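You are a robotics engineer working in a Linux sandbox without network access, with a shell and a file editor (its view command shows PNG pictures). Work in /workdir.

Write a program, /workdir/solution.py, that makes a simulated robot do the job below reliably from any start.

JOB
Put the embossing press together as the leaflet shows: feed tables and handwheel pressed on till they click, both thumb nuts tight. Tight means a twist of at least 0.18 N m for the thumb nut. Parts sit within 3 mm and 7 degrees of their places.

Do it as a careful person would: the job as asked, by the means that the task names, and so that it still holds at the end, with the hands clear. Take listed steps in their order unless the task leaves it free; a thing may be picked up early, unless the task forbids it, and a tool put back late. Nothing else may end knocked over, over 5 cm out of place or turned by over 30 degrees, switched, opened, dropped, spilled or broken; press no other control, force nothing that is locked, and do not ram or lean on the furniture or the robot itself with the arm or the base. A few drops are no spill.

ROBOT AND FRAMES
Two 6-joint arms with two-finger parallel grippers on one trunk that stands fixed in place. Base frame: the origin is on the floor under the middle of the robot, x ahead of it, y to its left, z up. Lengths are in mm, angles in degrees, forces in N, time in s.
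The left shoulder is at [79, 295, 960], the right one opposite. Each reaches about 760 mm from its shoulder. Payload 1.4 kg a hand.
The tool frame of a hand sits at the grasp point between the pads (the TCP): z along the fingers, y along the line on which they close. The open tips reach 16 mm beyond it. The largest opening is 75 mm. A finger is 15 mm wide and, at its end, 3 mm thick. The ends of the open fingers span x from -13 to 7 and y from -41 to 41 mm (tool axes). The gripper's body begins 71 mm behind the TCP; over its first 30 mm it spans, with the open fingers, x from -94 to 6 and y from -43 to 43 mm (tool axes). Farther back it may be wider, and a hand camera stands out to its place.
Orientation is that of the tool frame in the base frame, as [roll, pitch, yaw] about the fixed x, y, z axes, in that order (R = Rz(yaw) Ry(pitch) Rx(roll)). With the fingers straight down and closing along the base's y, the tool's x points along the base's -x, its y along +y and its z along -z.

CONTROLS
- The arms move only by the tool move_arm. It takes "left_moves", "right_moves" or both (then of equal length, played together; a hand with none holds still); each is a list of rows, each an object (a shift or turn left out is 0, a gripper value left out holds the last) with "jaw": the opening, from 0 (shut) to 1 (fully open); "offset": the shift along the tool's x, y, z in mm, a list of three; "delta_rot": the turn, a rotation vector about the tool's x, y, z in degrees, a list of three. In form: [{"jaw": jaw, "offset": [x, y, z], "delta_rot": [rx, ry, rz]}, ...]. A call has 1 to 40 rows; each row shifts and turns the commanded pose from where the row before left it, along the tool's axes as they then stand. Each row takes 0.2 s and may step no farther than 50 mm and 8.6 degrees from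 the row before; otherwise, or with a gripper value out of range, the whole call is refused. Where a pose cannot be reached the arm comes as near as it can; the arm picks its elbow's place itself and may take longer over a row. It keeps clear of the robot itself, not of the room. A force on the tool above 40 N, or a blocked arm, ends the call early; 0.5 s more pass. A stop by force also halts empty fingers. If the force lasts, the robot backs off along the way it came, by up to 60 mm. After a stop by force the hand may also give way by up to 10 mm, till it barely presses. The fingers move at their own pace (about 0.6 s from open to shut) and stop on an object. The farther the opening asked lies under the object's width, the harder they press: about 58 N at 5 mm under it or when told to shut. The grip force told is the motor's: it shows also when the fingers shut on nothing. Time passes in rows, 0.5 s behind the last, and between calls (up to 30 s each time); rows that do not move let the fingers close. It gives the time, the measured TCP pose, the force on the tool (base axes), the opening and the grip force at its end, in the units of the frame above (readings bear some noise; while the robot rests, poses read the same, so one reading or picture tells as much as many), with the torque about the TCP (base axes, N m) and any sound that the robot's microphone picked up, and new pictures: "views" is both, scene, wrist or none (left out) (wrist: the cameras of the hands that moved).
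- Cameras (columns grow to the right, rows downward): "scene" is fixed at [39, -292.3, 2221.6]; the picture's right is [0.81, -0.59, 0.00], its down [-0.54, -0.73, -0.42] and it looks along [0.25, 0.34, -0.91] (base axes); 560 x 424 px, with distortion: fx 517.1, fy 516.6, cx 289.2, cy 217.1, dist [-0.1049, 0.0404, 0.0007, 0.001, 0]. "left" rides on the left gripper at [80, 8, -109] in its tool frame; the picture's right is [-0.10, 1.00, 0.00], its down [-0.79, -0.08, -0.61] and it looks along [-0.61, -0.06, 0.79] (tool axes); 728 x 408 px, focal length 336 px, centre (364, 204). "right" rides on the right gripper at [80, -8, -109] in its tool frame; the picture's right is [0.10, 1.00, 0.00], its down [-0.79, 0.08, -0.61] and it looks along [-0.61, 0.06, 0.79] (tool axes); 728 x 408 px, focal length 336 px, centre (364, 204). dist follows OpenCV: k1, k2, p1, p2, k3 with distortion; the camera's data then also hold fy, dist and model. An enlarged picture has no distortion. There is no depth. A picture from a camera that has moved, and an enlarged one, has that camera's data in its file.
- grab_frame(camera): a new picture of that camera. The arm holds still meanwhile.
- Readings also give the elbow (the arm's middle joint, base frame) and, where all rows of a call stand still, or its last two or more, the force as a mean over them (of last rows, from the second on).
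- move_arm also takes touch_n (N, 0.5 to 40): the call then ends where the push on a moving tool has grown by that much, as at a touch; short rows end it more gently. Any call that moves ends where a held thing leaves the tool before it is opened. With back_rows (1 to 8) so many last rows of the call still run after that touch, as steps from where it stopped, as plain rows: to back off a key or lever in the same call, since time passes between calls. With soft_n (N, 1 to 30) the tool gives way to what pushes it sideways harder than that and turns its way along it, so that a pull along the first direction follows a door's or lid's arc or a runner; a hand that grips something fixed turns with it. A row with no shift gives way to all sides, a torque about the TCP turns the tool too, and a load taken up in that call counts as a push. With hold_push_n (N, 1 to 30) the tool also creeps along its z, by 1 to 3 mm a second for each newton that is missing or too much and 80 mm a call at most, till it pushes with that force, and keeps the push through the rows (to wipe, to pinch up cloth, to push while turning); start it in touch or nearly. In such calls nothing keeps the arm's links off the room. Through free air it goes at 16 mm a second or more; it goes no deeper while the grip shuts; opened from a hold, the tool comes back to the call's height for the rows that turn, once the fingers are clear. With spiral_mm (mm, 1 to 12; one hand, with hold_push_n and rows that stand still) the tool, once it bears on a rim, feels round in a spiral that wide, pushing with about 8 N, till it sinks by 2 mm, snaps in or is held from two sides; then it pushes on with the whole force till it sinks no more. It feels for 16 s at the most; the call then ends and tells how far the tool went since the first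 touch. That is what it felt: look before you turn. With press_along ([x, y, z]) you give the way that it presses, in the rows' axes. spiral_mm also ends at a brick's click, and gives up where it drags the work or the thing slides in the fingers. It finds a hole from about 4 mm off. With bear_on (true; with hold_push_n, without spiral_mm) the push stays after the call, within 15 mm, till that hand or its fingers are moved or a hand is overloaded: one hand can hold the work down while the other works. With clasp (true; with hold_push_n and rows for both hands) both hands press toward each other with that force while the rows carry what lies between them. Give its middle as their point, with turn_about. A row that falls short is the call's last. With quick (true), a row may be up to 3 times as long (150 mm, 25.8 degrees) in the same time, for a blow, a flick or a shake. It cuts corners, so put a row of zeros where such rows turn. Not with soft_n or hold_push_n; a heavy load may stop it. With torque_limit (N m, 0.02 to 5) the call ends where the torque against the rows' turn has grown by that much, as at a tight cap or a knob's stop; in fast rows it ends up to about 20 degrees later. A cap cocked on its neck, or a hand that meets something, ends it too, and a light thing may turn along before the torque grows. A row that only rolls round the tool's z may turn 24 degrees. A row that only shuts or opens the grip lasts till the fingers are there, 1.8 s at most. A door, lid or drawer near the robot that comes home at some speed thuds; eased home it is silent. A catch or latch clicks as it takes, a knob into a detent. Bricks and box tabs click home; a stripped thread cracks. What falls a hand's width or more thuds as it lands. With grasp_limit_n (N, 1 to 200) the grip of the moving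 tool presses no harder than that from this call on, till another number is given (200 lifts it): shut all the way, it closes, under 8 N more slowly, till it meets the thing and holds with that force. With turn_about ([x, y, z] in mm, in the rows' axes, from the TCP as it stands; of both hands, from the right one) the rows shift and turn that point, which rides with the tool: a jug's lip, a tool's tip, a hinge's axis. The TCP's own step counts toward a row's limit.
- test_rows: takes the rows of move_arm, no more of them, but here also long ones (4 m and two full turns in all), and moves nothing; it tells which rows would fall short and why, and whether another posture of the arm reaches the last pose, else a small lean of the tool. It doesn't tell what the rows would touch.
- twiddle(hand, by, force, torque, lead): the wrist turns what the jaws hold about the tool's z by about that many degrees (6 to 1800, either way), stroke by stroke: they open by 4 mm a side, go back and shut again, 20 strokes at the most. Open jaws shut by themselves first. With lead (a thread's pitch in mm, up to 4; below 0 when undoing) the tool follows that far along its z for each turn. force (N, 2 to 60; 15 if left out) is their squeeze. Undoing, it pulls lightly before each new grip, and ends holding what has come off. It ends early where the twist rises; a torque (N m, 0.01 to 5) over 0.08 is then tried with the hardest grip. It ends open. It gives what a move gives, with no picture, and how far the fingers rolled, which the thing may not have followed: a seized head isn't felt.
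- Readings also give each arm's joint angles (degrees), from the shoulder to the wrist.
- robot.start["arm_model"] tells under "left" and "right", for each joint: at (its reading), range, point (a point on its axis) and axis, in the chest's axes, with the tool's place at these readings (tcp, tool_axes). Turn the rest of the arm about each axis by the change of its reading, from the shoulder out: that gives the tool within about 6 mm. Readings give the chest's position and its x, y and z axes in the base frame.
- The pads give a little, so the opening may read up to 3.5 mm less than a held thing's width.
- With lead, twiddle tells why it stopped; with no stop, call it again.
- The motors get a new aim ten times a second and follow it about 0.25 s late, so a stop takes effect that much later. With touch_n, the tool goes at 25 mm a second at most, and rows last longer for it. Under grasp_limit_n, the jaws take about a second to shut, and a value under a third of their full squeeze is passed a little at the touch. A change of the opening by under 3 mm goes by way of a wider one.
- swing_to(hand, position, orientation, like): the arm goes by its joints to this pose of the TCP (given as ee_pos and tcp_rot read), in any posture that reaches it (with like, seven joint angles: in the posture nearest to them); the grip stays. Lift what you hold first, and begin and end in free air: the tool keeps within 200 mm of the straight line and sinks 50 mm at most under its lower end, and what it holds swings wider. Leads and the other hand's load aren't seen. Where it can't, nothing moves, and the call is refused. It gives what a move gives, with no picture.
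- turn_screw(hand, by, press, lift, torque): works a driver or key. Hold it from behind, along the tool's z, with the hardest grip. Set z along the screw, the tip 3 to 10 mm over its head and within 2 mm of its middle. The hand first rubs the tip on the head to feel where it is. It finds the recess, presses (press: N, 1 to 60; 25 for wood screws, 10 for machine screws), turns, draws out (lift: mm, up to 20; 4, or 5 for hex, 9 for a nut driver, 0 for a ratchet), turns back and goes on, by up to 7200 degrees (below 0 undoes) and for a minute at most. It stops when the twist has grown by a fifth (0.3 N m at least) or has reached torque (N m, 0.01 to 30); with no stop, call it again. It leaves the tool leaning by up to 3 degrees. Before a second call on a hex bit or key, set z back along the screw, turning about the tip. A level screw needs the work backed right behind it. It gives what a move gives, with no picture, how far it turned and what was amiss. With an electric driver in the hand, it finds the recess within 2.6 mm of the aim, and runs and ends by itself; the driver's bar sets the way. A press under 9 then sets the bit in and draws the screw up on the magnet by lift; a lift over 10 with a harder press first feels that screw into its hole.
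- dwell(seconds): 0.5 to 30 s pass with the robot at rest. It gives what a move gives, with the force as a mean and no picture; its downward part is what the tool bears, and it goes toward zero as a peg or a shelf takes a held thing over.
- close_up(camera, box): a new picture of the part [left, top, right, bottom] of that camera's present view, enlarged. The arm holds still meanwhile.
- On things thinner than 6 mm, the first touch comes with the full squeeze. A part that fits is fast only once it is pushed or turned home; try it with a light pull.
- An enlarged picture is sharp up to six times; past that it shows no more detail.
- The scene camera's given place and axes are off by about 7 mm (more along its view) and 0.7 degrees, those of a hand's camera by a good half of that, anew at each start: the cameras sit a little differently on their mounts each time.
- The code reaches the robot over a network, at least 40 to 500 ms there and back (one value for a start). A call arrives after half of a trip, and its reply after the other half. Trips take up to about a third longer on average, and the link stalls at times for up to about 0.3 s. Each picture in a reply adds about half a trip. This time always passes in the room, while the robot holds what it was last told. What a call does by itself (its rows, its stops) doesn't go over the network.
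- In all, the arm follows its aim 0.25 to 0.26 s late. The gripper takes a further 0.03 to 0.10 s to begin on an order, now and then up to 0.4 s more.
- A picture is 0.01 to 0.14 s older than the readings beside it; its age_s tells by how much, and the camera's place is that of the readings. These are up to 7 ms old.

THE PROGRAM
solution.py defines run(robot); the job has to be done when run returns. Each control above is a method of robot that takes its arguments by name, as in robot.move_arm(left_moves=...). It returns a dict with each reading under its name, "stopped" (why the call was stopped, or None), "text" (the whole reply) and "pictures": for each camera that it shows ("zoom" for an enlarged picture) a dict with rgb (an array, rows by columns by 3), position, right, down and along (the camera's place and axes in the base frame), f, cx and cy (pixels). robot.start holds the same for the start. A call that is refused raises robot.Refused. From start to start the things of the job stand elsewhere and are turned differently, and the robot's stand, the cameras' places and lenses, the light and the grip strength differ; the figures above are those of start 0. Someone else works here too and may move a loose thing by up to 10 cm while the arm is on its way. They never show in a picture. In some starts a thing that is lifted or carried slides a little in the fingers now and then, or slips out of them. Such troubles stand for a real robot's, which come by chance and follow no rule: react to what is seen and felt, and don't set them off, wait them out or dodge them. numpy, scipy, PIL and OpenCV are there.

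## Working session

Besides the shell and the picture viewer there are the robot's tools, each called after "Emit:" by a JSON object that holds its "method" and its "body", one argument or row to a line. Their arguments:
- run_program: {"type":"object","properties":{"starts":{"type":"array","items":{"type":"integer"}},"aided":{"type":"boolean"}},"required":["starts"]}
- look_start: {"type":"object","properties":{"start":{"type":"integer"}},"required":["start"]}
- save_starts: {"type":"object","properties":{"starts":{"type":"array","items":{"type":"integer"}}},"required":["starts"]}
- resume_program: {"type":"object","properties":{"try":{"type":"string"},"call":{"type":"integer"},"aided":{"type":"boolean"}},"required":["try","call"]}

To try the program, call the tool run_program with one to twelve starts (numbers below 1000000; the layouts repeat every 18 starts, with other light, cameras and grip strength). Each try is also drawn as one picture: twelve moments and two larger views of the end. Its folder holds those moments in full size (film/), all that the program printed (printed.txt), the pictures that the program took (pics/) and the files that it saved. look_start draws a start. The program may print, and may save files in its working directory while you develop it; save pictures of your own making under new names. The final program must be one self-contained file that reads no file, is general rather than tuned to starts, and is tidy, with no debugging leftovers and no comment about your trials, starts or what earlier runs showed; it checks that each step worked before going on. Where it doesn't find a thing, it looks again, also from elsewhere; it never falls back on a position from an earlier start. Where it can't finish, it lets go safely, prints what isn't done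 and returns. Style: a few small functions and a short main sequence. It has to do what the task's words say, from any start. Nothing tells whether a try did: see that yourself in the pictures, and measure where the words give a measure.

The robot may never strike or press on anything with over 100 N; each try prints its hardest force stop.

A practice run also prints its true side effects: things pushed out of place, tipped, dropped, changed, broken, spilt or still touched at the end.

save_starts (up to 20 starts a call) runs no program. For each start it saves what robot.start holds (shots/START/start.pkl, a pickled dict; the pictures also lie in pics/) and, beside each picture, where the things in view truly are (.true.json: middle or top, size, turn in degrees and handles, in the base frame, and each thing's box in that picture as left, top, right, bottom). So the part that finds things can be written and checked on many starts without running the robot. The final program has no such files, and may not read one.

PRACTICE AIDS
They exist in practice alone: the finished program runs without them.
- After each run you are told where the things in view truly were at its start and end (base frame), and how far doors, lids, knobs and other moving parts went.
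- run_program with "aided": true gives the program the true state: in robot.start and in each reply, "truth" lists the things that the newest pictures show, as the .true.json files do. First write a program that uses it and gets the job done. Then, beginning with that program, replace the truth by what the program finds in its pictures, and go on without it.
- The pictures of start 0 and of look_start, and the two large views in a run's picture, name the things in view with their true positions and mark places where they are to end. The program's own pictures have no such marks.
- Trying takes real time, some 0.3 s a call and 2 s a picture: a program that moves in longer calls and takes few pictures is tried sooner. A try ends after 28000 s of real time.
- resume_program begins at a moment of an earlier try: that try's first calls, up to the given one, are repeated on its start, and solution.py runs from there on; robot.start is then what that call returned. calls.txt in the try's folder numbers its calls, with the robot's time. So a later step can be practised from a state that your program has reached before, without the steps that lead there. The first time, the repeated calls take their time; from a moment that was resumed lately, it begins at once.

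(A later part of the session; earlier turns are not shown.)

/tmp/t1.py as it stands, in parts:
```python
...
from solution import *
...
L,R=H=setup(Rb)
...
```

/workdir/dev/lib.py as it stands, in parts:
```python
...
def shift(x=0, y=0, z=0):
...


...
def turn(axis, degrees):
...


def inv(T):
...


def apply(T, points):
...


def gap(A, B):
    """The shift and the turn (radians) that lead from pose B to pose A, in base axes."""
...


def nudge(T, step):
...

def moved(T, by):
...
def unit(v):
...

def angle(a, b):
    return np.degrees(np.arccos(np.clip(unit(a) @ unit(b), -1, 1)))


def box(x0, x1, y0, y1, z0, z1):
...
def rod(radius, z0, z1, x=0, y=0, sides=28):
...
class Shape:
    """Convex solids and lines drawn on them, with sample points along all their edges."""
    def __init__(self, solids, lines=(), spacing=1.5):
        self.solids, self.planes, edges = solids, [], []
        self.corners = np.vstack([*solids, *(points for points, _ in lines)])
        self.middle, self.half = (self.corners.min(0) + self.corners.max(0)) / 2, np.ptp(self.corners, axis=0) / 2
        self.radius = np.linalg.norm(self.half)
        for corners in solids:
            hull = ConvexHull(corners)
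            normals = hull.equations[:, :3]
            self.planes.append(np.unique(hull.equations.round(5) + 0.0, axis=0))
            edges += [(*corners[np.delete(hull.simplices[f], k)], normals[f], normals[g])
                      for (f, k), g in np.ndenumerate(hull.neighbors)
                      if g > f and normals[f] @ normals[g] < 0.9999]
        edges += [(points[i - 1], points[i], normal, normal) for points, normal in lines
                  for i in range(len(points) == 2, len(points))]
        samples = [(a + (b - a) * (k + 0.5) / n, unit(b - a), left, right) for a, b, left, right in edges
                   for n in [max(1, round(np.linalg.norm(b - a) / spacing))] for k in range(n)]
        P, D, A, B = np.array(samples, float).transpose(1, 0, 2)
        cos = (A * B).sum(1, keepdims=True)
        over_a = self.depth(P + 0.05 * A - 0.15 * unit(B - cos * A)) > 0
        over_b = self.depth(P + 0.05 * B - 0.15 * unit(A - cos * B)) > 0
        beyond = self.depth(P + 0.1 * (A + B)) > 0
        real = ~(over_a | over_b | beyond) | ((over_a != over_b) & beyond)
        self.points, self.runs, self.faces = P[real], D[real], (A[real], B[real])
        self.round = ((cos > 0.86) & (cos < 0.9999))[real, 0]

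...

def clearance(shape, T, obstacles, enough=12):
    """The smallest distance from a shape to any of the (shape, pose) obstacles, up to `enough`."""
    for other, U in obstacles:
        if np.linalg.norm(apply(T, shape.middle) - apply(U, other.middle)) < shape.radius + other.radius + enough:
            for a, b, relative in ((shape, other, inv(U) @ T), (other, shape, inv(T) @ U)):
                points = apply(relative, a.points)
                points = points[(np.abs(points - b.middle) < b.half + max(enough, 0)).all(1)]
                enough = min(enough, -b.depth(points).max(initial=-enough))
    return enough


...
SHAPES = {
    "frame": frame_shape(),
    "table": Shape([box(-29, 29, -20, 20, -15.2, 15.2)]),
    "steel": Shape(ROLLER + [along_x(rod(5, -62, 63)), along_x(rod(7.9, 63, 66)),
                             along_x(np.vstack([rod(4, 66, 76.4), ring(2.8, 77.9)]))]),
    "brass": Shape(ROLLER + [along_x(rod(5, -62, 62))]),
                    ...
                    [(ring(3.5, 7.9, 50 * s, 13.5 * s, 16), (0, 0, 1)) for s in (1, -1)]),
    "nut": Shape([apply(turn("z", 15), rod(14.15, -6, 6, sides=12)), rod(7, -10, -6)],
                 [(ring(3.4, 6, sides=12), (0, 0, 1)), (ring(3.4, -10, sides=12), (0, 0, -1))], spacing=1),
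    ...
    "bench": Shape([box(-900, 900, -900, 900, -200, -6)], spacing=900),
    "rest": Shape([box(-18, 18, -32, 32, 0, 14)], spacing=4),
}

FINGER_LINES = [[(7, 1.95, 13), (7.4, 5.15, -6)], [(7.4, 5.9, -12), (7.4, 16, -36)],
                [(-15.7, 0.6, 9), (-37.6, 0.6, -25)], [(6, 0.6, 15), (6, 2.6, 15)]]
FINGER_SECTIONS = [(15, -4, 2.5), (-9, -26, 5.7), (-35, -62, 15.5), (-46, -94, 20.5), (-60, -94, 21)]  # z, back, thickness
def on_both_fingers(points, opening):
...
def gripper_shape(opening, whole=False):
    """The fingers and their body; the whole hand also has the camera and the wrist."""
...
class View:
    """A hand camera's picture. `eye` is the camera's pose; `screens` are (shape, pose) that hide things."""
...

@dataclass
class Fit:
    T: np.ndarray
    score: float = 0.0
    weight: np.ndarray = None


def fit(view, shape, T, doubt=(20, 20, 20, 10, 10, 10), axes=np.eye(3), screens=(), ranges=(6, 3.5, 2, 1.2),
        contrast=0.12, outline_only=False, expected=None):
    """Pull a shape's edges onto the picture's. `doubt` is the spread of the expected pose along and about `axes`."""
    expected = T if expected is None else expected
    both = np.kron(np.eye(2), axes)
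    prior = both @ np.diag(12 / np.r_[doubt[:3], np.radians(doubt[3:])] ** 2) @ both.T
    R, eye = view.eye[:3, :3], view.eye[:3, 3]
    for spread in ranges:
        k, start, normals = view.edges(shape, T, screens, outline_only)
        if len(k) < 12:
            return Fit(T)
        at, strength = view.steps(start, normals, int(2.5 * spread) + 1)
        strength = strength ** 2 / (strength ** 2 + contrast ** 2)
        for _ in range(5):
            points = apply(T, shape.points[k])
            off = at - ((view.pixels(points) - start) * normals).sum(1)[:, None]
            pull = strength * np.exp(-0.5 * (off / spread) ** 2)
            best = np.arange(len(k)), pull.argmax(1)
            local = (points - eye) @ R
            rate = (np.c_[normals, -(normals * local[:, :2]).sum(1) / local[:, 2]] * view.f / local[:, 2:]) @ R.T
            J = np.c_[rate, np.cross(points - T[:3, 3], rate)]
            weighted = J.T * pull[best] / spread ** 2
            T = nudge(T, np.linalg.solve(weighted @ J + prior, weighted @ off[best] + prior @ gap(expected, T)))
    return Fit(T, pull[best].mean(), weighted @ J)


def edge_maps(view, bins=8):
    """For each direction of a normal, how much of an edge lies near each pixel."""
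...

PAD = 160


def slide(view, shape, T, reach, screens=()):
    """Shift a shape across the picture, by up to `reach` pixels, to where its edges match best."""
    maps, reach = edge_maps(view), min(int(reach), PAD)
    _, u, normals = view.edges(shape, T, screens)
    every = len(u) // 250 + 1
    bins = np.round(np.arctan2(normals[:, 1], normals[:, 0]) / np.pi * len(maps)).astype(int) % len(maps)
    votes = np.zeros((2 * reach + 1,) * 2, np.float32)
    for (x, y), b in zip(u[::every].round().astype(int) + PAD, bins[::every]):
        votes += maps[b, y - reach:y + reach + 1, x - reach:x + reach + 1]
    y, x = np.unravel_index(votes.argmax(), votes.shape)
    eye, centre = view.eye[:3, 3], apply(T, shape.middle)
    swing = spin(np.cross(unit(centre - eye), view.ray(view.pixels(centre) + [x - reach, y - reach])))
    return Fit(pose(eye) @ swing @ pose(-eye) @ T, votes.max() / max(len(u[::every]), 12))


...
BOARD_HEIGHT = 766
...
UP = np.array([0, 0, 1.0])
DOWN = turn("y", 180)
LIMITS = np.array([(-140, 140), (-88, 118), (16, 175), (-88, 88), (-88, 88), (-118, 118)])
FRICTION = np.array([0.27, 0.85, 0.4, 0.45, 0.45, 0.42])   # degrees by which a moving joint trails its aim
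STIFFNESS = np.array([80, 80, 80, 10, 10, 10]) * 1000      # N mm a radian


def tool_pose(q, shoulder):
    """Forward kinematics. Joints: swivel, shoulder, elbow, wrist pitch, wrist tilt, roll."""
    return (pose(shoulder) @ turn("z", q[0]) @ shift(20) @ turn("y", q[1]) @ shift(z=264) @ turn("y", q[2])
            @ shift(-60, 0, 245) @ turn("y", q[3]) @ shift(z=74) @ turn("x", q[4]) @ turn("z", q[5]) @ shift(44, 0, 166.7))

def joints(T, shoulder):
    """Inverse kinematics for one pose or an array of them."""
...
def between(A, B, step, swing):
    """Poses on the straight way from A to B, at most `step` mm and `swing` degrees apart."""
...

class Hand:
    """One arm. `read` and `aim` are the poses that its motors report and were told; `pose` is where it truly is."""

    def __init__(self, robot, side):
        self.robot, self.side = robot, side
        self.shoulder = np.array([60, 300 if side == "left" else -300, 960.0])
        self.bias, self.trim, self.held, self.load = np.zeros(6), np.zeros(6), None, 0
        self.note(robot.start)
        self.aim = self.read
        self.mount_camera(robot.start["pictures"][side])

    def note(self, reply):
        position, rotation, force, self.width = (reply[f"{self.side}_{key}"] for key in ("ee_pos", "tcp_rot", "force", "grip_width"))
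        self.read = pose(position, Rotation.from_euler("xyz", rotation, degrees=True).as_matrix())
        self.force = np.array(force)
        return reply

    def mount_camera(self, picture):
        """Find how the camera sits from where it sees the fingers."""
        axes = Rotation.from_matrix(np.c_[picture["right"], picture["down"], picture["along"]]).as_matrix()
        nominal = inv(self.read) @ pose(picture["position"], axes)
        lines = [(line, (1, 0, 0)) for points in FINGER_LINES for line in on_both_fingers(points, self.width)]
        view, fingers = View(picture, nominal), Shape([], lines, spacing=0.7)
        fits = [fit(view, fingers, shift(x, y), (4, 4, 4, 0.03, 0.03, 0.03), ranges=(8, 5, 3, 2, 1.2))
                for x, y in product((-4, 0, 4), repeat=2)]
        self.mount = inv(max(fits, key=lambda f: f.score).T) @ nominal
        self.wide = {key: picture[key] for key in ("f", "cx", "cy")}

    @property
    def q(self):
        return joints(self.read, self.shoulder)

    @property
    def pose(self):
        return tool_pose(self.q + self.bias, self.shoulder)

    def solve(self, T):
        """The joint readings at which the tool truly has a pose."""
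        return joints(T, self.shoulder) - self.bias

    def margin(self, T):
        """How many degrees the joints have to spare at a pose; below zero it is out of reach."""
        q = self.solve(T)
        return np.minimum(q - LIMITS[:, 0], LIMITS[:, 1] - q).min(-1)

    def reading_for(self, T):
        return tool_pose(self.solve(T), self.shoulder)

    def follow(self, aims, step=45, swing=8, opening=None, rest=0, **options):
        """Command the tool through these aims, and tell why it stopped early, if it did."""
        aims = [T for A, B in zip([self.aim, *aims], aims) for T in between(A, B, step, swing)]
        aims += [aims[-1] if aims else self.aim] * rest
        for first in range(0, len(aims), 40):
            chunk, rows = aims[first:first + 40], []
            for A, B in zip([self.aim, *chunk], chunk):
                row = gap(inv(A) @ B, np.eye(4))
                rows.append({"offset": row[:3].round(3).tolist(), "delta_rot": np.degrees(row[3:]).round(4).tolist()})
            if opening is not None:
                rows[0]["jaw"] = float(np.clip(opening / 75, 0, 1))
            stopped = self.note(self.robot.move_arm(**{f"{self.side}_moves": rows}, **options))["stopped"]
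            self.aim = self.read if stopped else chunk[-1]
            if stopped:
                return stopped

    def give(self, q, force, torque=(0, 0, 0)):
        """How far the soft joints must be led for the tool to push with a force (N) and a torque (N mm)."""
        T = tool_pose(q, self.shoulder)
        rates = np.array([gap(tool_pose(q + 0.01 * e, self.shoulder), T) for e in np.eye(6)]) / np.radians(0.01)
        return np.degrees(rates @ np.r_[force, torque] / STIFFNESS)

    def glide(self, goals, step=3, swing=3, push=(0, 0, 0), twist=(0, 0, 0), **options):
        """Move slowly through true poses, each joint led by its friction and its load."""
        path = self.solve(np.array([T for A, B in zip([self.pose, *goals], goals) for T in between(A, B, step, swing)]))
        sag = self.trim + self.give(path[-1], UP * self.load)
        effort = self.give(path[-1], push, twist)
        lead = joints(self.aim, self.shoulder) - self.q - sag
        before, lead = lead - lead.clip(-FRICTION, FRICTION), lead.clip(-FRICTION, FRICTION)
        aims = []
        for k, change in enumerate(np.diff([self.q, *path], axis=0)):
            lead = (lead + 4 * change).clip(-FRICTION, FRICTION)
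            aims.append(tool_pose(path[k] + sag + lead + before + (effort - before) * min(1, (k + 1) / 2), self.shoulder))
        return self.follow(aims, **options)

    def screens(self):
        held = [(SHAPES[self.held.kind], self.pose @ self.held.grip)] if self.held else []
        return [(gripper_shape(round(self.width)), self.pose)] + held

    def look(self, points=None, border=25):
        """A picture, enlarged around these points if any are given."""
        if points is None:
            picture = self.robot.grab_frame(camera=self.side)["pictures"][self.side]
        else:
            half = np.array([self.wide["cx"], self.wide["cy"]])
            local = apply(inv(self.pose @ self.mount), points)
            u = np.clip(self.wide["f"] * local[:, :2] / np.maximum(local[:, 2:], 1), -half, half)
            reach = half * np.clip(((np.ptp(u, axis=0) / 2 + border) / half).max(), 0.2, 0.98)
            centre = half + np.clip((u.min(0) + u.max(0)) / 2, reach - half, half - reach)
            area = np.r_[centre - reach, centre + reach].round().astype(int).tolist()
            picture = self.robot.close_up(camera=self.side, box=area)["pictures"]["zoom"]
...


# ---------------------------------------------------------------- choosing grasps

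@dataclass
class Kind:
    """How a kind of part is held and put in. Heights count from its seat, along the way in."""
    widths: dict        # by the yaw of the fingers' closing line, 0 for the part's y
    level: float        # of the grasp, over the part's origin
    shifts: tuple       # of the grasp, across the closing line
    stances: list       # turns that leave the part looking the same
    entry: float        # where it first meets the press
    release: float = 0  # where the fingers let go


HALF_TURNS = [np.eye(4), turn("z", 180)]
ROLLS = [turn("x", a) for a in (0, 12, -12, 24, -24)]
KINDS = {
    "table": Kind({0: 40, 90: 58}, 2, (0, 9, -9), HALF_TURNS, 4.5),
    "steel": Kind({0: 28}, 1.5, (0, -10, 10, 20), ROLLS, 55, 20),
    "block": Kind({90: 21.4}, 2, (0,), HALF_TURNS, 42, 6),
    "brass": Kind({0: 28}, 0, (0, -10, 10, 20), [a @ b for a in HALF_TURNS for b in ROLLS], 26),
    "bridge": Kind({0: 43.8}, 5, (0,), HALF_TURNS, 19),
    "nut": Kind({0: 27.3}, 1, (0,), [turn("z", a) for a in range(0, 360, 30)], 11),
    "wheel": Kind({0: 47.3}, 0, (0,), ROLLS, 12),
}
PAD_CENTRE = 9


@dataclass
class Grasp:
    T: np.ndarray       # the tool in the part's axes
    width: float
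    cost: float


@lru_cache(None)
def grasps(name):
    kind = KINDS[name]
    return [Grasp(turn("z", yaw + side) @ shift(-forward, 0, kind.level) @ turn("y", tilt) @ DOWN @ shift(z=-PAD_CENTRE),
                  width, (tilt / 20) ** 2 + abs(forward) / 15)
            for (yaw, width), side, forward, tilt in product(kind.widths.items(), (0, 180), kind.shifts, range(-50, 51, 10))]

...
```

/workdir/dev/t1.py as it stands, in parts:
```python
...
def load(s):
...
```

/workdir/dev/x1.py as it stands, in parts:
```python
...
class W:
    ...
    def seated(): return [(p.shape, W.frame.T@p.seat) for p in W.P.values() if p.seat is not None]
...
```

```bash
cd /workdir && cp -r src dev/src_old && python3 - <<'E'
import re
p='src/10_geometry.py'; s=open(p).read()
s=s.replace("self.solids, self.planes, edges = solids, [], []","self.solids, self.lines, self.planes, edges = solids, lines, [], []")
s=s.replace('''def clearance(shape''','''def joined(pieces):
    """One shape from several (shape, pose)."""
    return Shape([apply(T, corners) for shape, T in pieces for corners in shape.solids],
                 [(apply(T, points), T[:3, :3] @ normal) for shape, T in pieces for points, normal in shape.lines], spacing=2)


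def clearance(shape''')
s=s.replace('''def angle(a, b):
    return np.degrees(np.arccos(np.clip(unit(a) @ unit(b), -1, 1)))
''','''def apart(A, B):
    """The distance and the angle between two poses."""
    way = gap(A, B)
    return np.linalg.norm(way[:3]), np.degrees(np.linalg.norm(way[3:]))
''')
s=s.replace("rod(14.15, -6, 6, sides=12)","rod(14, -6, 6, sides=12)")
s=s.replace('''    "rest": Shape([box(-18, 18, -32, 32, 0, 14)], spacing=4),
}''','''    "rest": Shape([rod(38, 0, 14, sides=12)], spacing=6),
    "leaflet": Shape([np.array([(24, 309, -6), (-133, 699, -6), *((x, y, z) for x, y in ((203, 381), (46, 771)) for z in (-6, 260))])],
                     spacing=15),
    "trunk": Shape([box(0, 166, -700, 700, 785, 864), rod(72, 860, 1100, 60, 300, 12), rod(72, 860, 1100, 60, -300, 12)], spacing=15),
}''')
open(p,'w').write(s)
p='src/20_vision.py'; s=open(p).read()
s=s.replace('''    """Shift a shape across the picture, by up to `reach` pixels, to where its edges match best."""
    maps, reach = edge_maps(view), min(int(reach), PAD)
''','''    """Shift a shape across the picture, by up to `reach` mm, to where its edges match best."""
    eye, centre = view.eye[:3, 3], apply(T, shape.middle)
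    maps, reach = edge_maps(view), min(int(reach * view.f / np.linalg.norm(centre - eye)), PAD)
''').replace('''    eye, centre = view.eye[:3, 3], apply(T, shape.middle)
    swing =''','''    swing =''')
s=s.replace('''

PAD = 160
''','').replace('''@dataclass
class Fit:''','''PAD = 160   # pixels round the edge maps


@dataclass
class Fit:''')
s=s.replace('''    weight: np.ndarray = None
''','''    weight: np.ndarray = None   # how firmly the picture fixes the pose
    count: int = 0              # of the edge samples in view


def best(fits):
    return max(fits, key=lambda found: found.score)
''').replace("best = np.arange(len(k)), pull.argmax(1)","chosen = np.arange(len(k)), pull.argmax(1)").replace("[best]","[chosen]").replace("weighted @ J)\n\n\ndef edge","weighted @ J, len(k))\n\n\ndef edge")
s+='''

def locate(view, shape, T, reach, screens=(), doubt=(6, 6, 6, 2.5, 2.5, 3), axes=np.eye(3)):
    """Find a shape that lies within `reach` mm of its expected pose; far searches also try it rolled and nearer or farther."""
    ray = unit(apply(T, shape.middle) - view.eye[:3, 3])
    tries = product((0, -5, 5), (0, -4, 4)) if reach > 8 else [(0, 0)]
    slid = [slide(view, shape, nudge(T, np.r_[ray * depth, ray * np.radians(roll)]), reach, screens) for depth, roll in tries]
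    return best(fit(view, shape, start.T, doubt, axes, screens) for start in sorted(slid, key=lambda found: -found.score)[:3])
'''
open(p,'w').write(s)

p='src/40_hand.py'; s=open(p).read()
head=s[:s.index('class Hand:')]
head=head.replace('''STIFFNESS = np.array([80, 80, 80, 10, 10, 10]) * 1000      # N mm a radian
''','''STIFFNESS = np.array([80, 80, 80, 10, 10, 10]) * 1000      # N mm a radian
TRAVEL_HEIGHT = BOARD_HEIGHT + 150


class Trouble(Exception):
    """Something went wrong that a fresh try may mend."""
''')
open(p,'w').write(head+'''class Hand:
    """One arm. `read` and `aim` are the poses that its motors report and were told; `pose` is where it truly is."""

    def __init__(self, robot, side):
        self.robot, self.side, self.sign = robot, side, 1 if side == "left" else -1
        self.shoulder = np.array([60, 300 * self.sign, 960.0])
        self.bias, self.trim = np.zeros(6), np.zeros(6)     # by joint: of the readings, and of the commands
        self.held, self.parked, self.heard = None, False, ""
        self.note(robot.start)
        self.aim = self.read
        self.mount_camera(robot.start["pictures"][side])

    def note(self, reply):
        position, rotation, self.torque, self.width = (
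            reply[f"{self.side}_{key}"] for key in ("ee_pos", "tcp_rot", "torque", "grip_width"))
        self.read = pose(position, Rotation.from_euler("xyz", rotation, degrees=True).as_matrix())
        self.heard += "".join(line for line in reply["text"].splitlines() if line.startswith("heard"))
        return reply

    def mount_camera(self, picture):
        """Find how the camera sits from where it sees the fingers."""
        axes = Rotation.from_matrix(np.c_[picture["right"], picture["down"], picture["along"]]).as_matrix()
        nominal = inv(self.read) @ pose(picture["position"], axes)
        lines = [(line, (1, 0, 0)) for points in FINGER_LINES for line in on_both_fingers(points, self.width)]
        view, fingers = View(picture, nominal), Shape([], lines, spacing=0.7)
        found = best(fit(view, fingers, shift(x, y), (4, 4, 4, 0.03, 0.03, 0.03), ranges=(8, 5, 3, 2, 1.2))
                     for x, y in product((-4, 0, 4), repeat=2))
        self.mount = inv(found.T) @ nominal
        self.focal, self.half = picture["f"], np.array([picture["cx"], picture["cy"]])

    @property
    def q(self):
        return joints(self.read, self.shoulder)

    @property
    def pose(self):
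        return tool_pose(self.q + self.bias, self.shoulder)

    def solve(self, T):
        """The joint readings at which the tool truly has a pose."""
        return joints(T, self.shoulder) - self.bias

    def reading_for(self, T):
        return tool_pose(self.solve(T), self.shoulder)

    def margin(self, T):
        """How many degrees the joints have to spare at a pose; below zero it is out of reach."""
        q = self.solve(T)
        return np.minimum(q - LIMITS[:, 0], LIMITS[:, 1] - q).min(-1)

    def meets_trunk(self, T):
        return clearance(gripper_shape(75, True), self.reading_for(T), [(SHAPES["trunk"], np.eye(4))], 3) < 3

    def leant(self, T, degrees):
        """The pose with its fingers leant away from the shoulder."""
        return nudge(T, np.r_[0, 0, 0, unit(np.cross(T[:3, 3] - self.shoulder, UP)) * np.radians(degrees)])

    def raised(self, T, height=TRAVEL_HEIGHT):
        """The pose over T at a height, leant as far as the wrist needs."""
        options = np.array([self.leant(moved(T, UP * max(0, height - T[2, 3])), lean) for lean in range(0, 60, 3)])
        return options[self.margin(options).clip(max=3).argmax()]

    def column(self, T):
        """The way up from a pose to the height of travel."""
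        return [self.raised(T, height) for height in np.arange(TRAVEL_HEIGHT, T[2, 3] + 8, -16)[::-1]]

    def viewpoint(self, target, yaw, distance):
        """A high pose from which the camera sees the target past the fingers."""
        options = []
        for lean, aside, scale in product(range(-10, 60, 10), (0, 20, -20, 45, -45), (1, 0.85, 1.15)):
            R = pose(R=self.leant(pose(target) @ turn("z", yaw + aside) @ DOWN, lean)[:3, :3])
            T = moved(R, target - apply(R @ self.mount, unit(np.array([0, -0.2, 1])) * distance * scale))
            if T[2, 3] >= TRAVEL_HEIGHT and self.margin(T) > 4:
                options.append(((lean / 25) ** 2 + (aside / 20) ** 2 + abs(scale - 1) / 0.15, T))
        return next((T for _, T in sorted(options, key=lambda option: option[0]) if not self.meets_trunk(T)), None)

    def follow(self, aims=(), opening=None, rest=0, **options):
        """Command the tool through these aims. Only a limit on the torque may stop it; tells whether one did."""
        aims = [T for A, B in zip([self.aim, *aims], aims) for T in between(A, B, 45, 8.4)]
        aims += [aims[-1] if aims else self.aim] * rest
        for first in range(0, len(aims), 40):
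            chunk = aims[first:first + 40]
            steps = [gap(inv(A) @ B, np.eye(4)) for A, B in zip([self.aim, *chunk], chunk)]
            rows = [{"offset": s[:3].round(3).tolist(), "delta_rot": np.degrees(s[3:]).round(4).tolist()} for s in steps]
            if opening is not None:
                rows[0]["jaw"] = float(np.clip(opening / 75, 0, 1))
            reply = self.note(self.robot.move_arm(**{f"{self.side}_moves": rows}, **options))
            self.aim = self.read if reply["stopped"] or "out of reach" in reply["text"] else chunk[-1]
            if reply["stopped"] and "torque_limit" in options:
                return True
            if reply["stopped"]:
                raise Trouble(f"the {self.side} arm stopped: {reply['stopped']}")
        return False

    def jaws(self, opening, force=200):
        self.follow(opening=opening, rest=3, grasp_limit_n=force)

    def give(self, q, force=(0, 0, 0), torque=(0, 0, 0)):
        """How far the soft joints must be led for the tool to bear its load and push with a force (N) and a torque (N mm)."""
        T = tool_pose(q, self.shoulder)
        weight = UP * (KINDS[self.held.kind].weight if self.held else 0)
        lever = T[:3, :3] @ self.held.grip[:3, 3] if self.held else np.zeros(3)
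        rates = np.array([gap(tool_pose(q + 0.01 * e, self.shoulder), T) for e in np.eye(6)]) / np.radians(0.01)
        return np.degrees(rates @ np.r_[weight + force, np.cross(lever, weight) + torque] / STIFFNESS)

    def glide(self, goals, step=3, swing=3, push=(0, 0, 0), **options):
        """Move through true poses, each joint led by its friction, its load and a push."""
        path = self.solve(np.array([T for A, B in zip([self.pose, *goals], goals) for T in between(A, B, step, swing)]))
        lead = joints(self.aim, self.shoulder) - self.q - self.trim - self.give(self.q)
        strained, lead = lead - lead.clip(-FRICTION, FRICTION), lead.clip(-FRICTION, FRICTION)
        aims = []
        for k, change in enumerate(np.diff([self.q, *path], axis=0)):
            lead, share = (lead + 4 * change).clip(-FRICTION, FRICTION), min(1, (k + 1) / 2)
            effort = self.give(path[k], share * np.array(push)) + (1 - share) * strained
            aims.append(tool_pose(path[k] + self.trim + lead + effort, self.shoulder))
        return self.follow(aims, **options)

    def land(self, T, tries=1, way=UP, up=7, side=3, tolerance=0.5):
        """Come to a pose exactly: always from the same side, and again with what was missed added."""
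        top = moved(T, way * up + side * unit(np.cross(UP, T[:3, 3] - self.shoulder)))
        for _ in range(tries):
            far = apart(top, self.pose)[0] > 14
            self.glide(between(self.pose, top, 15 if far else 5, 5) + between(top, T, 2.5, 2), 16, 6)
            miss = gap(T, self.pose)
            if np.linalg.norm(miss[:3]) > 14:
                raise Trouble(f"the {self.side} hand is held up")
            self.trim += 0.5 * (self.solve(T) - self.q)
            along = miss[:3] @ way
            if np.abs(miss[:3] - way * along).max() < tolerance and abs(along) < 2 and apart(T, self.pose)[1] < 1:
                return

    def rise(self):
        if self.pose[2, 3] < TRAVEL_HEIGHT - 15:
            self.glide(self.column(self.pose), 17, 8)

    def travel(self, T, opening=None):
        """Go by the joints to a high pose. The last, absolute command makes the aim certain again."""
        self.rise()
        a, b, self.parked = self.q + self.bias, joints(T, self.shoulder), False
        path = [self.raised(tool_pose(q, self.shoulder)) for q in np.linspace(a, b, int((abs(a - b) / [4, 4, 4, 6, 6, 7.5]).max()) + 2)[1:]]
        self.follow([self.reading_for(P) for P in path], opening)
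        aim = self.reading_for(T)
        try:
            self.note(self.robot.swing_to(hand=self.side, position=aim[:3, 3].tolist(),
                                          orientation=Rotation.from_matrix(aim[:3, :3]).as_euler("xyz", degrees=True).tolist()))
        except self.robot.Refused:
            aim = self.read
        self.aim, self.trim = aim, np.zeros(6)

    def descend(self, T, opening=None, **landing):
        """Travel to over a pose and come down to it."""
        column = self.column(T)[::-1] or [T]
        self.travel(column[0], opening)
        if column[2:]:
            self.glide(column[1:-1], 17, 8)
        self.land(T, **landing)

    def park(self):
        if not self.parked:
            self.travel(shift(230, 440 * self.sign, 980) @ turn("z", 30 * self.sign) @ DOWN)
            self.parked = True

    def look(self, points=None, border=25):
        """A picture, enlarged around these points if any are given."""
        eye = self.pose @ self.mount
        if points is None:
            picture = self.robot.grab_frame(camera=self.side)["pictures"][self.side]
        else:
            local = apply(inv(eye), points)
            u = np.clip(self.focal * local[:, :2] / np.maximum(local[:, 2:], 1), -self.half, self.half)
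            reach = self.half * np.clip(((np.ptp(u, axis=0) / 2 + border) / self.half).max(), 0.2, 0.98)
            centre = self.half + np.clip((u.min(0) + u.max(0)) / 2, reach - self.half, self.half - reach)
            area = np.r_[centre - reach, centre + reach].round().astype(int).tolist()
            picture = self.robot.close_up(camera=self.side, box=area)["pictures"]["zoom"]
        return View(picture, eye, [(gripper_shape(round(self.width)), self.pose)])
''')

open('src/50_plan.py','w').write('''

# ---------------------------------------------------------------- choosing grasps

@dataclass
class Kind:
    """How a kind of part is held and put in. Heights count from its seat, along the way in."""
    widths: dict        # by the yaw of the fingers' closing line, 0 for the part's y
    level: float        # of the grasp, over the part's origin
    shifts: tuple       # of the grasp, across the closing line
    stances: list       # turns that leave the part looking the same
    entry: float = 0    # where it first meets the press
    sunk: float = 0     # where it is surely in
    release: float = 0  # where the fingers let go
    weight: float = 0   # N
    slack: float = 7    # by how much the fingers open to let go
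    roll: float = 0     # where the wrist had best stand at the seat
    way: tuple = (0, 0, 1)


HALF_TURNS = [np.eye(4), turn("z", 180)]
ROLLS = [turn("x", a) for a in (0, 12, -12, 24, -24)]
KINDS = {
    "frame": Kind({90: 11.9}, 57, (0,), HALF_TURNS, weight=15.8),
    "table": Kind({0: 40, 90: 58}, 2, (0, 9, -9), HALF_TURNS, 4.5, 2.8, slack=12),
    "steel": Kind({0: 28}, 1.5, (0, -10, 10, 20), ROLLS, 55, 46, 20, 2.5),
    "block": Kind({90: 21.4, 0: 20}, 2, (0,), [a @ b for a in HALF_TURNS for b in (np.eye(4), turn("x", 180))], 42, 38.5, 6),
    "brass": Kind({0: 28}, 0, (0, -10, 10, 20), [a @ b for a in HALF_TURNS for b in ROLLS], 26, 17, 0, 2.3),
    "bridge": Kind({0: 43.8}, 5, (0,), HALF_TURNS, 19, 15, weight=1.2),
    "nut": Kind({0: 27}, 1, (0,), [turn("z", a) for a in range(0, 360, 30)], 11, 7.2, 5, slack=17, roll=-85),
    "wheel": Kind({0: 47}, 0, (0,), [turn("x", a) for a in np.arange(0, 360, 22.5)], 12, 6, slack=14, way=(1, 0, 0)),
}
PAD_CENTRE = 9      # mm ahead of the TCP
HOVER = 42          # mm over a grasp, where the hand takes its last look


@dataclass(eq=False)
class Part:
    kind: str
    T: np.ndarray
    grip: np.ndarray = None     # its pose in the tool's axes while a hand holds it
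    seat: np.ndarray = None     # its pose in the frame's axes once it is in

    @property
    def shape(self):
        return SHAPES[self.kind]


@dataclass
class Grasp:
    T: np.ndarray       # the tool in the part's axes
    width: float
    tilt: float = 0
    cost: float = 0

    @property
    def opening(self):
        return min(75, self.width + 14)


@dataclass
class Move:
    """Which hand takes a part how, from which pose to which."""
    cost: float = np.inf
    hand: Hand = None
    part: Part = None
    grasp: Grasp = None
    start: np.ndarray = None
    goal: np.ndarray = None
    seat: np.ndarray = None     # the goal in the frame's axes, if it is a seat


@lru_cache(None)
def grasps(name):
    kind = KINDS[name]
    return [Grasp(turn("z", yaw + side) @ shift(-forward, 0, kind.level) @ turn("y", tilt) @ DOWN @ shift(z=-PAD_CENTRE),
                  width, tilt, abs(forward) / 15)
            for (yaw, width), side, forward, tilt in product(kind.widths.items(), (0, 180), kind.shifts, range(-180, 180, 10))]


def seating_grasps(name):
    """The grasps with which the camera sees a part go in, and a nut can be turned."""
    return [grasp for grasp in grasps(name) if abs(grasp.tilt) <= (20 if name == "nut" else 60)
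            and (name != "wheel" or grasp.T[0, 0] > 0) and (name != "block" or grasp.width > 21)]


def strain(hand, tools, lifts, roll=0):
    """What it costs an arm to take each of these poses and to lift it; infinite where it can't."""
    margin = np.min([hand.margin(pose(lift) @ tools) for lift in lifts], axis=0)
    lean = np.degrees(np.arccos(-tools[..., 2, 2].clip(-1, 1)))
    cost = ((16 - margin).clip(min=0) / 8) ** 2 + (lean / 28) ** 2 + 3 * abs(tools[..., 2, 1])
    cost += ((hand.solve(tools)[..., 5] - roll) / (35 if roll else 150)) ** 2
    return np.where((margin < 3) | (lean > 65), np.inf, cost)


def crowding(hand, poses, opening, obstacles):
    """What it costs a hand to pass these poses among the obstacles; infinite if it can't."""
    room = 7
    for T in poses:
        room = clearance(gripper_shape(round(opening), True), T, obstacles, room)
        if room < 1.5 or hand.meets_trunk(T):
            return np.inf
    return ((7 - room) / 2.5) ** 2


def roomiest(hand, tools, costs, limit, lifts, opening, obstacles):
    """Of these tool poses, the one that costs least with its crowding, if under the limit."""
    choice = np.inf, None
    for k in np.argsort(costs)[:12]:
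        if costs[k] < min(limit, choice[0]):
            poses = [moved(tools[k], lift) for lift in lifts]
            poses.append(hand.raised(poses[-1], poses[-1][2, 3] + 45))
            choice = min(choice, (costs[k] + crowding(hand, poses, opening, obstacles), k), key=lambda c: c[0])
    return choice


def plan_move(hands, part, choices, goals, prices, lifts, obstacles, limit=np.inf, roll=0):
    """The cheapest way to take a part, by one of these grasps, to one of these goals."""
    kind, takeoff, options = KINDS[part.kind], [0 * UP, 18 * UP, HOVER * UP], []
    starts, tools = part.T @ np.array(kind.stances), np.array([grasp.T for grasp in choices])[:, None]
    for hand in hands:
        costs = zip(choices, strain(hand, starts @ tools, takeoff), strain(hand, goals @ tools, lifts, roll) + prices)
        options += [(grasp.cost + here.min() + there.min(), hand, grasp, here, there) for grasp, here, there in costs]
    move = Move()
    for least, hand, grasp, here, there in sorted(options, key=lambda option: option[0]):
        spare = min(limit, move.cost) - grasp.cost
        if least - grasp.cost >= spare:
            break
        b, goal = roomiest(hand, goals @ grasp.T, there, spare - here.min(), lifts, grasp.width + kind.slack, obstacles)
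        if b < spare:
            a, start = roomiest(hand, starts @ grasp.T, here, spare - b, takeoff, grasp.opening, obstacles)
            if a + b < spare:
                move = Move(grasp.cost + a + b, hand, part, grasp, starts[start], goals[goal])
    return move
''')
E
cat src/[0-8]*.py > dev/lib.py; cat > dev/t2.py <<'E'
"""offline: planner on true layouts"""
from t1 import *
NAMES={'press frame':'frame','steel roller':'steel','brass roller':'brass','bearing block':'block','bridge bar':'bridge','feed table':'table','thumb nut':'nut','handwheel':'wheel'}
def layout(s,rng):
    r,truth=load(s); P=[]
    for t in truth:
        k=NAMES.get(t['name'])
        if k in (None,'steel','brass','wheel'): continue
        R=turn('z',t['yaw'])
        if t['tilt']>=80: R=R@turn('y',90)
        elif k=='block' and t['tilt']>25: R=R@turn('x' if t['tilt']<33 else 'y',t['tilt']*rng.choice([-1,1]))
        elif k=='nut' and t['tilt']>25: R=turn('z',rng.uniform(0,360))@turn('x',t['tilt'])
        elif k!='frame': R=turn('y',-t['tilt'])@R
        P.append(Part(k,pose(t['centre'])@R@pose(-SHAPES[k].middle)))
    B=[t['centre'] for t in truth if 'board' in t['name']]; bx,by=B[0][:2] if B else {2:(495,-50),3:(495,-50)}[s]
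    for k,o in (('steel',(6,190,780)),('brass',(71,190,780)),('wheel',(-4,-245,790))): P.append(Part(k,shift(bx+o[0],by+o[1],o[2])@turn('z',-90)))
    F=[p for p in P if p.kind=='frame'][0]; P.remove(F)
    return [Hand(r,x) for x in ('left','right')],shift(bx,by,766),F.T,P
STEPS=[('table',shift(0,37.1,27.5)),('table',shift(0,-37.1,27.5)),('steel',shift(0,0,30.2)),('block',shift(50,0,44.7)),('block',shift(-50,0,44.7)),('brass',shift(0,0,59.2)),('bridge',shift(0,0,77.2)),('nut',shift(50,13.5,95.2)),('nut',shift(-50,-13.5,95.2)),('wheel',shift(75,0,30.2))]
def evaluate(H,B,F,P,clear=False):
    P=list(P); seated=[]; out=[]; todo=list(STEPS)
    while todo:
        k=todo[0][0]; K=KINDS[k]; seats=[s for n,s in todo if n==k]; way=F[:3,:3]@K.way; m=Move()
        goals=np.array([F@s@S for s in seats for S in K.stances])
        for p in [p for p in P if p.kind==k]:
            obs=[(SHAPES[n],B) for n in ('bench','board','leaflet')]+[(SHAPES['frame'],F)]+seated+[(q.shape,q.T) for q in P if q is not p and (not clear or np.linalg.norm((q.T-F)[:2,3])>120)]
            n=plan_move(H,p,seating_grasps(k),goals,0,[way*K.release,way*(K.release+12),way*(K.entry+14)],obs,min(m.cost,30),K.roll)
            if n.cost<m.cost: m=n
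        if m.hand:
            i=min(range(len(todo)),key=lambda i:(todo[i][0]!=k,apart(F@todo[i][1],m.goal)[0])); P.remove(m.part); out.append(f'{k[:3]} {m.hand.side[0]}{m.grasp.tilt:+3d} {m.cost:4.1f}')
        else: i=0; P.remove([p for p in P if p.kind==k][0]); out.append(f'{k[:3]} ---------')
        seated.append((SHAPES[k],F@todo.pop(i)[1]))
    return out
if __name__=='__main__':
    rng=np.random.default_rng(0)
    for s in map(int,sys.argv[2:]):
        H,B,F,P=layout(s,rng); t=time.time(); F=shift(min(F[0,3],B[0,3]+45),F[1,3],766.5)@turn('z',float(sys.argv[1]))
        print(f'{s:2d}',F[:2,3].round(),'|'.join(evaluate(H,B,F,P,True)),round(time.time()-t),flush=True)
E
(python3 dev/t2.py -90 0 1 2 3 4 5 6 7 8 > /tmp/a.txt 2>&1 & python3 dev/t2.py -90 9 10 11 12 13 14 15 16 17 > /tmp/b.txt 2>&1; wait); cat /tmp/a.txt /tmp/b.txt
```

```text
 0 [480. 100.] tab l-10  1.9|tab r-20  3.0|ste l +0  5.2|blo ---------|blo ---------|bra l-10  0.8|bri r-40  4.4|nut l +0  1.0|nut ---------|whe r-30  4.6 3
 1 [440.  65.] tab l +0  0.9|tab l-20  2.8|ste l +0  5.0|blo l +0  4.0|blo r-10  5.9|bra l-10  0.7|bri r-20  1.3|nut l +0  0.7|nut r+10  1.7|whe r-30  4.7 3
 2 [540. -46.] tab l-30  4.4|tab ---------|ste ---------|blo ---------|blo ---------|bra l-20  9.0|bri r-30  6.4|nut r+20  5.2|nut ---------|whe r-30  4.9 3
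 3 [540. -43.] tab r-20  3.0|tab ---------|ste ---------|blo ---------|blo ---------|bra l-20  9.0|bri r+20  2.8|nut r-20  5.9|nut ---------|whe r-30  4.9 3
 4 [440. -24.] tab r-10  2.2|tab r-20  3.4|ste l-10  5.5|blo r +0  4.0|blo r-10  6.2|bra l-10  0.8|bri r-10  0.7|nut r +0  0.7|nut r+10  1.5|whe r-30  4.9 3
 5 [407.  69.] tab l +0  0.3|tab r-40  7.4|ste l +0  5.0|blo l-10  5.6|blo l +0  5.9|bra l-10  0.7|bri r-20  1.3|nut l +0  0.8|nut l +0  0.9|whe r-30  4.7 4
 6 [440.  30.] tab l-10  1.5|tab l-20  3.6|ste l +0  5.2|blo l +0  4.0|blo r-10  5.6|bra l-10  0.7|bri r-20  1.3|nut r+10  2.0|nut l-20  3.8|whe r-30  4.7 3
 7 [490. 147.] tab l-10  1.5|tab l-20  3.7|ste l +0  5.2|blo ---------|blo ---------|bra l-10  0.8|bri r-50  6.7|nut l-10  4.9|nut ---------|whe r-30  4.6 4
 8 [440.  24.] tab l-10  1.8|tab l-20  3.7|ste l +0  5.3|blo l +0  4.1|blo ---------|bra l-10  0.7|bri r-20  1.1|nut l +0  0.9|nut r +0  2.1|whe r-30  4.7 3
 9 [ 490. -112.] tab r-20  2.9|tab ---------|ste r-10  7.6|blo r +0  4.8|blo r-10  8.8|bra l-10  8.0|bri r-10  0.8|nut r +0  0.8|nut ---------|whe r-30  5.3 5
10 [490.  89.] tab l-10  1.7|tab l-20  3.6|ste l-10  5.5|blo l-10  5.5|blo l-10  7.8|bra l-10  0.8|bri r-40  4.4|nut ---------|nut ---------|whe r-30  4.6 2
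11 [389.  58.] tab l +0  0.2|tab r-20  3.6|ste l +0  5.0|blo r +0  4.3|blo l +0  4.8|bra l-10  0.7|bri r-10  0.4|nut r +0  0.9|nut l +0  1.1|whe r-30  4.7 3
12 [380.   0.] tab r-20  2.9|tab ---------|ste l +0  4.9|blo r +0  5.1|blo l+10  8.5|bra l-10  0.6|bri r +0  0.5|nut r +0  0.7|nut ---------|whe r-30  4.8 5
13 [490.  -1.] tab l-20  2.8|tab r-30  4.5|ste ---------|blo r-10  5.6|blo l-10  5.8|bra l +0  1.9|bri r-20  1.6|nut r+10  4.0|nut ---------|whe r-30  4.8 3
14 [390. -38.] tab r +0  0.3|tab l-20  2.9|ste l-10  5.2|blo l +0  3.9|blo ---------|bra l-10  0.5|bri r +0  1.0|nut r +0  0.6|nut r +0  0.8|whe r-30  4.9 4
15 [ 490. -113.] tab r-10  1.5|tab r-40  7.6|ste r-10  7.6|blo r +0  4.8|blo ---------|bra l-10  8.0|bri r-10  0.8|nut r +0  0.8|nut ---------|whe r-30  5.3 5
16 [505.  60.] tab l-20  3.7|tab l-20  6.1|ste l-10  6.5|blo ---------|blo ---------|bra l +0  5.0|bri ---------|nut r+20  4.4|nut ---------|whe r-30  4.7 3
17 [430. -50.] tab r +0  0.5|tab l-20  2.7|ste l-10  6.1|blo r-10  5.6|blo l-10  5.6|bra l-10  1.7|bri r +0  0.6|nut r +0  0.6|nut r +0  4.4|whe r-30  4.9 3
```

```bash
cd /workdir && python3 - <<'E'
p='src/10_geometry.py'; s=open(p).read()
old=s[s.index('@lru_cache(None)\ndef gripper_shape'):]
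s=s.replace(old,'''@lru_cache(None)
def gripper_shape(*openings, whole=False):
    """The room that the fingers take at these openings, and their body; the whole hand also has the camera and the wrist."""
    sections = [list(product((7.3, back), (0, thick), (z,))) for z, back, thick in FINGER_SECTIONS]
    fingers = [np.vstack(places) for a, b in zip(sections, sections[1:])
               for places in zip(*(on_both_fingers(a + b, opening) for opening in openings))]
    rest = [box(0, 104, -24, 24, -135, -100), box(-82, -6, -38, 38, -240, -100)] if whole else []
    return Shape(fingers + [box(-94, 0, -43, 43, -100, -54)] + rest, spacing=4)
''')
open(p,'w').write(s)
p='src/40_hand.py'; s=open(p).read()
s=s.replace("gripper_shape(75, True)","gripper_shape(75, whole=True)")
open(p,'w').write(s)
p='src/50_plan.py'; s=open(p).read()
s=s.replace("def crowding(hand, poses, opening, obstacles)","def crowding(hand, poses, openings, obstacles)").replace("gripper_shape(round(opening), True)","gripper_shape(*openings, whole=True)")
s=s.replace("limit, lifts, opening, obstacles):","limit, lifts, openings, obstacles):").replace("crowding(hand, poses, opening, obstacles), k)","crowding(hand, poses, openings, obstacles), k)")
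s=s.replace("lifts, grasp.width + kind.slack, obstacles)","lifts,\n                           (grasp.width, grasp.width + kind.slack), obstacles)").replace("takeoff, grasp.opening, obstacles)","takeoff, (grasp.width, grasp.opening), obstacles)")
open(p,'w').write(s)
E
cat src/[0-8]*.py > dev/lib.py; cat > dev/t3.py <<'E'
"""seat costs by frame pose (no pick)"""
from t2 import *
H,B,F,P=layout(12,np.random.default_rng(0))
feas=[]; seated=[]
for k,seat in STEPS:
    K=KINDS[k]; way=np.array(K.way,float); L=[]
    obs=[(SHAPES['frame'],np.eye(4)),(SHAPES['bench'],shift(z=6))]+seated
    for g in seating_grasps(k):
        for S in K.stances:
            T=seat@S@g.T
            if T[2,2]>-.42: continue
            room=min(clearance(gripper_shape(g.width,g.width+K.slack,whole=True),moved(T,way*d),obs,7) for d in (K.release,K.release+12,K.entry+14))
            if room>=1.5: L.append((T,g.cost+((7-room)/2.5)**2,g,room))
    seated.append((SHAPES[k],seat)); feas.append(L)
    d={}
    for T,c,g,room in L:
        if abs(T[2,1])<.01: d[(g.width,round(g.cost*15),g.tilt)]=max(d.get((g.width,round(g.cost*15),g.tilt),0),room)
    print(k,len(L),' '.join(f'w{a:g}s{b}t{c}:{r:.1f}' for (a,b,c),r in d.items())[:600])
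for yaw in (-60,-75,-90,-105,-120,-150,180):
  for x in (380,430,480,530):
    row=[]
    for y in (-60,30,120):
        F=shift(x,y,766.5)@turn('z',yaw); cs=[]
        for (k,seat),L in zip(STEPS,feas):
            K=KINDS[k]; way=F[:3,:3]@K.way; T=F@np.array([l[0] for l in L]); c=np.array([l[1] for l in L])
            hs=H[:1] if k in('steel','brass') else H[1:] if k=='wheel' else H
            cs.append(min((strain(h,T,[way*K.release,way*(K.entry+14)],K.roll)+c).min() for h in hs))
        row.append(f'{np.minimum(cs,50).sum():5.1f} '+''.join('-' if c>50 else str(int(min(c,9))) for c in cs))
    print(yaw,x,'  '.join(row))
E
python3 dev/t3.py
```

```text
table 60 w40s0t-30:3.5 w40s0t-20:3.8 w40s9t-20:4.2 w40s9t-10:1.6 w40s9t-40:2.6 w40s9t-30:3.2 w58s0t-50:3.1 w58s0t-40:2.8 w58s0t0:6.0 w58s0t10:6.3 w58s0t20:5.9 w58s0t30:5.7 w58s0t40:5.8 w58s9t-50:2.5 w58s9t-40:2.8 w58s9t10:6.2 w58s9t20:5.6 w58s9t30:5.4 w58s9t40:5.6 w58s9t-10:5.1 w58s9t0:7.0
table 60 w40s0t-30:3.5 w40s0t-20:3.8 w40s9t-20:4.2 w40s9t-10:1.6 w40s9t-40:2.6 w40s9t-30:3.2 w58s0t-50:3.1 w58s0t-40:2.8 w58s0t0:6.0 w58s0t10:6.3 w58s0t20:5.9 w58s0t30:5.7 w58s0t40:5.8 w58s9t-50:2.5 w58s9t-40:2.8 w58s9t10:6.2 w58s9t20:5.6 w58s9t30:5.4 w58s9t40:5.6 w58s9t-10:5.1 w58s9t0:7.0
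steel 8 w28s0t-10:1.6 w28s10t-10:1.8 w28s20t-10:1.7 w28s20t0:1.8
block 16 w21.4s0t-10:2.2 w21.4s0t0:2.6 w21.4s0t10:2.2 w21.4s0t20:1.7
block 16 w21.4s0t-10:2.2 w21.4s0t0:2.6 w21.4s0t10:2.2 w21.4s0t20:1.7
brass 368 w28s0t-40:5.6 w28s0t-30:6.1 w28s0t-20:6.7 w28s0t-10:7.0 w28s10t-50:2.1 w28s10t-40:5.3 w28s10t-30:5.9 w28s10t-20:6.8 w28s10t-10:7.0 w28s10t0:3.7 w28s20t-20:5.9 w28s20t-10:7.0 w28s20t0:7.0
bridge 40 w43.8s0t-60:6.3 w43.8s0t-50:7.0 w43.8s0t-40:7.0 w43.8s0t-30:7.0 w43.8s0t-20:7.0 w43.8s0t-10:7.0 w43.8s0t0:7.0 w43.8s0t10:7.0 w43.8s0t20:5.4 w43.8s0t30:5.4
nut 120 w27s0t-20:7.0 w27s0t-10:7.0 w27s0t0:7.0 w27s0t10:7.0 w27s0t20:7.0
nut 120 w27s0t-20:7.0 w27s0t-10:7.0 w27s0t0:7.0 w27s0t10:7.0 w27s0t20:7.0
wheel 3 w47s0t-50:5.9
-60 380  62.2 004330000-   17.1 0043300004   16.4 0043300003
-60 430  65.7 105330000-   19.2 0043300005   19.1 0143300005
-60 480 114.9 21-331100-   27.2 2045300108   21.8 0244300005
-60 530 175.1 52--51261-  211.3 21--401-1-  165.0 225-300-0-
-75 380  16.5 0043300003   17.3 0143300003   17.8 0243300003
-75 430  20.3 0163300003   19.3 0243300003   18.0 0243300003
-75 480  69.0 22-3310004   70.4 225-300203   20.5 1243300003
-75 530 172.2 52---22026  169.5 32--511-05   76.5 225-300505
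-90 380  17.8 0243300003   17.7 0243300003   17.8 0243300003
-90 430  20.7 0263300003   20.2 1243300003   17.9 0243300003
-90 480 114.9 22-3-10003   24.8 2254300103   21.3 1253300103
-90 530 170.9 -2-4-41213  167.9 52---11213   71.7 326-300103
-105 380  17.9 0243300003   16.6 0043300003   16.3 0053300003
-105 430  22.3 0283300003   19.8 1153300003   16.7 0053300003
-105 480 113.7 12-3-10003   24.3 2254300003   20.7 1253300003
-105 530 169.6 32-3-500-3  218.4 -2---12623  125.0 -27-312203
-120 380  16.5 0053300003   16.2 0053300003   18.3 0253300003
-120 430  64.2 00-3410003   18.5 1053300003   18.2 0253300003
-120 480  68.1 11-3510013   25.3 2064310013   21.2 1253300003
-120 530 109.5 22-3750093  118.9 31-5-11103  122.3 -273-11103
-150 380  17.7 0053300004   16.0 0053300003   17.8 0243300003
-150 430  64.7 00-3410003   18.3 0053300003   18.0 0243300003
-150 480 111.6 00-3-10013   70.1 2253-00013   20.0 1243300003
-150 530 167.8 22-3-500-3  212.0 22---111-3   71.6 2253-00113
180 380  17.0 1043300003   17.1 0143300003   16.2 0043300003
180 430  20.8 1063300013   20.2 0243400003   16.4 0043300003
180 480  69.0 11-3510023   25.1 2143600013   17.6 0043400003
180 530 164.4 02-3-200-3  164.1 21-4-010-3   72.4 1053-00063
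```

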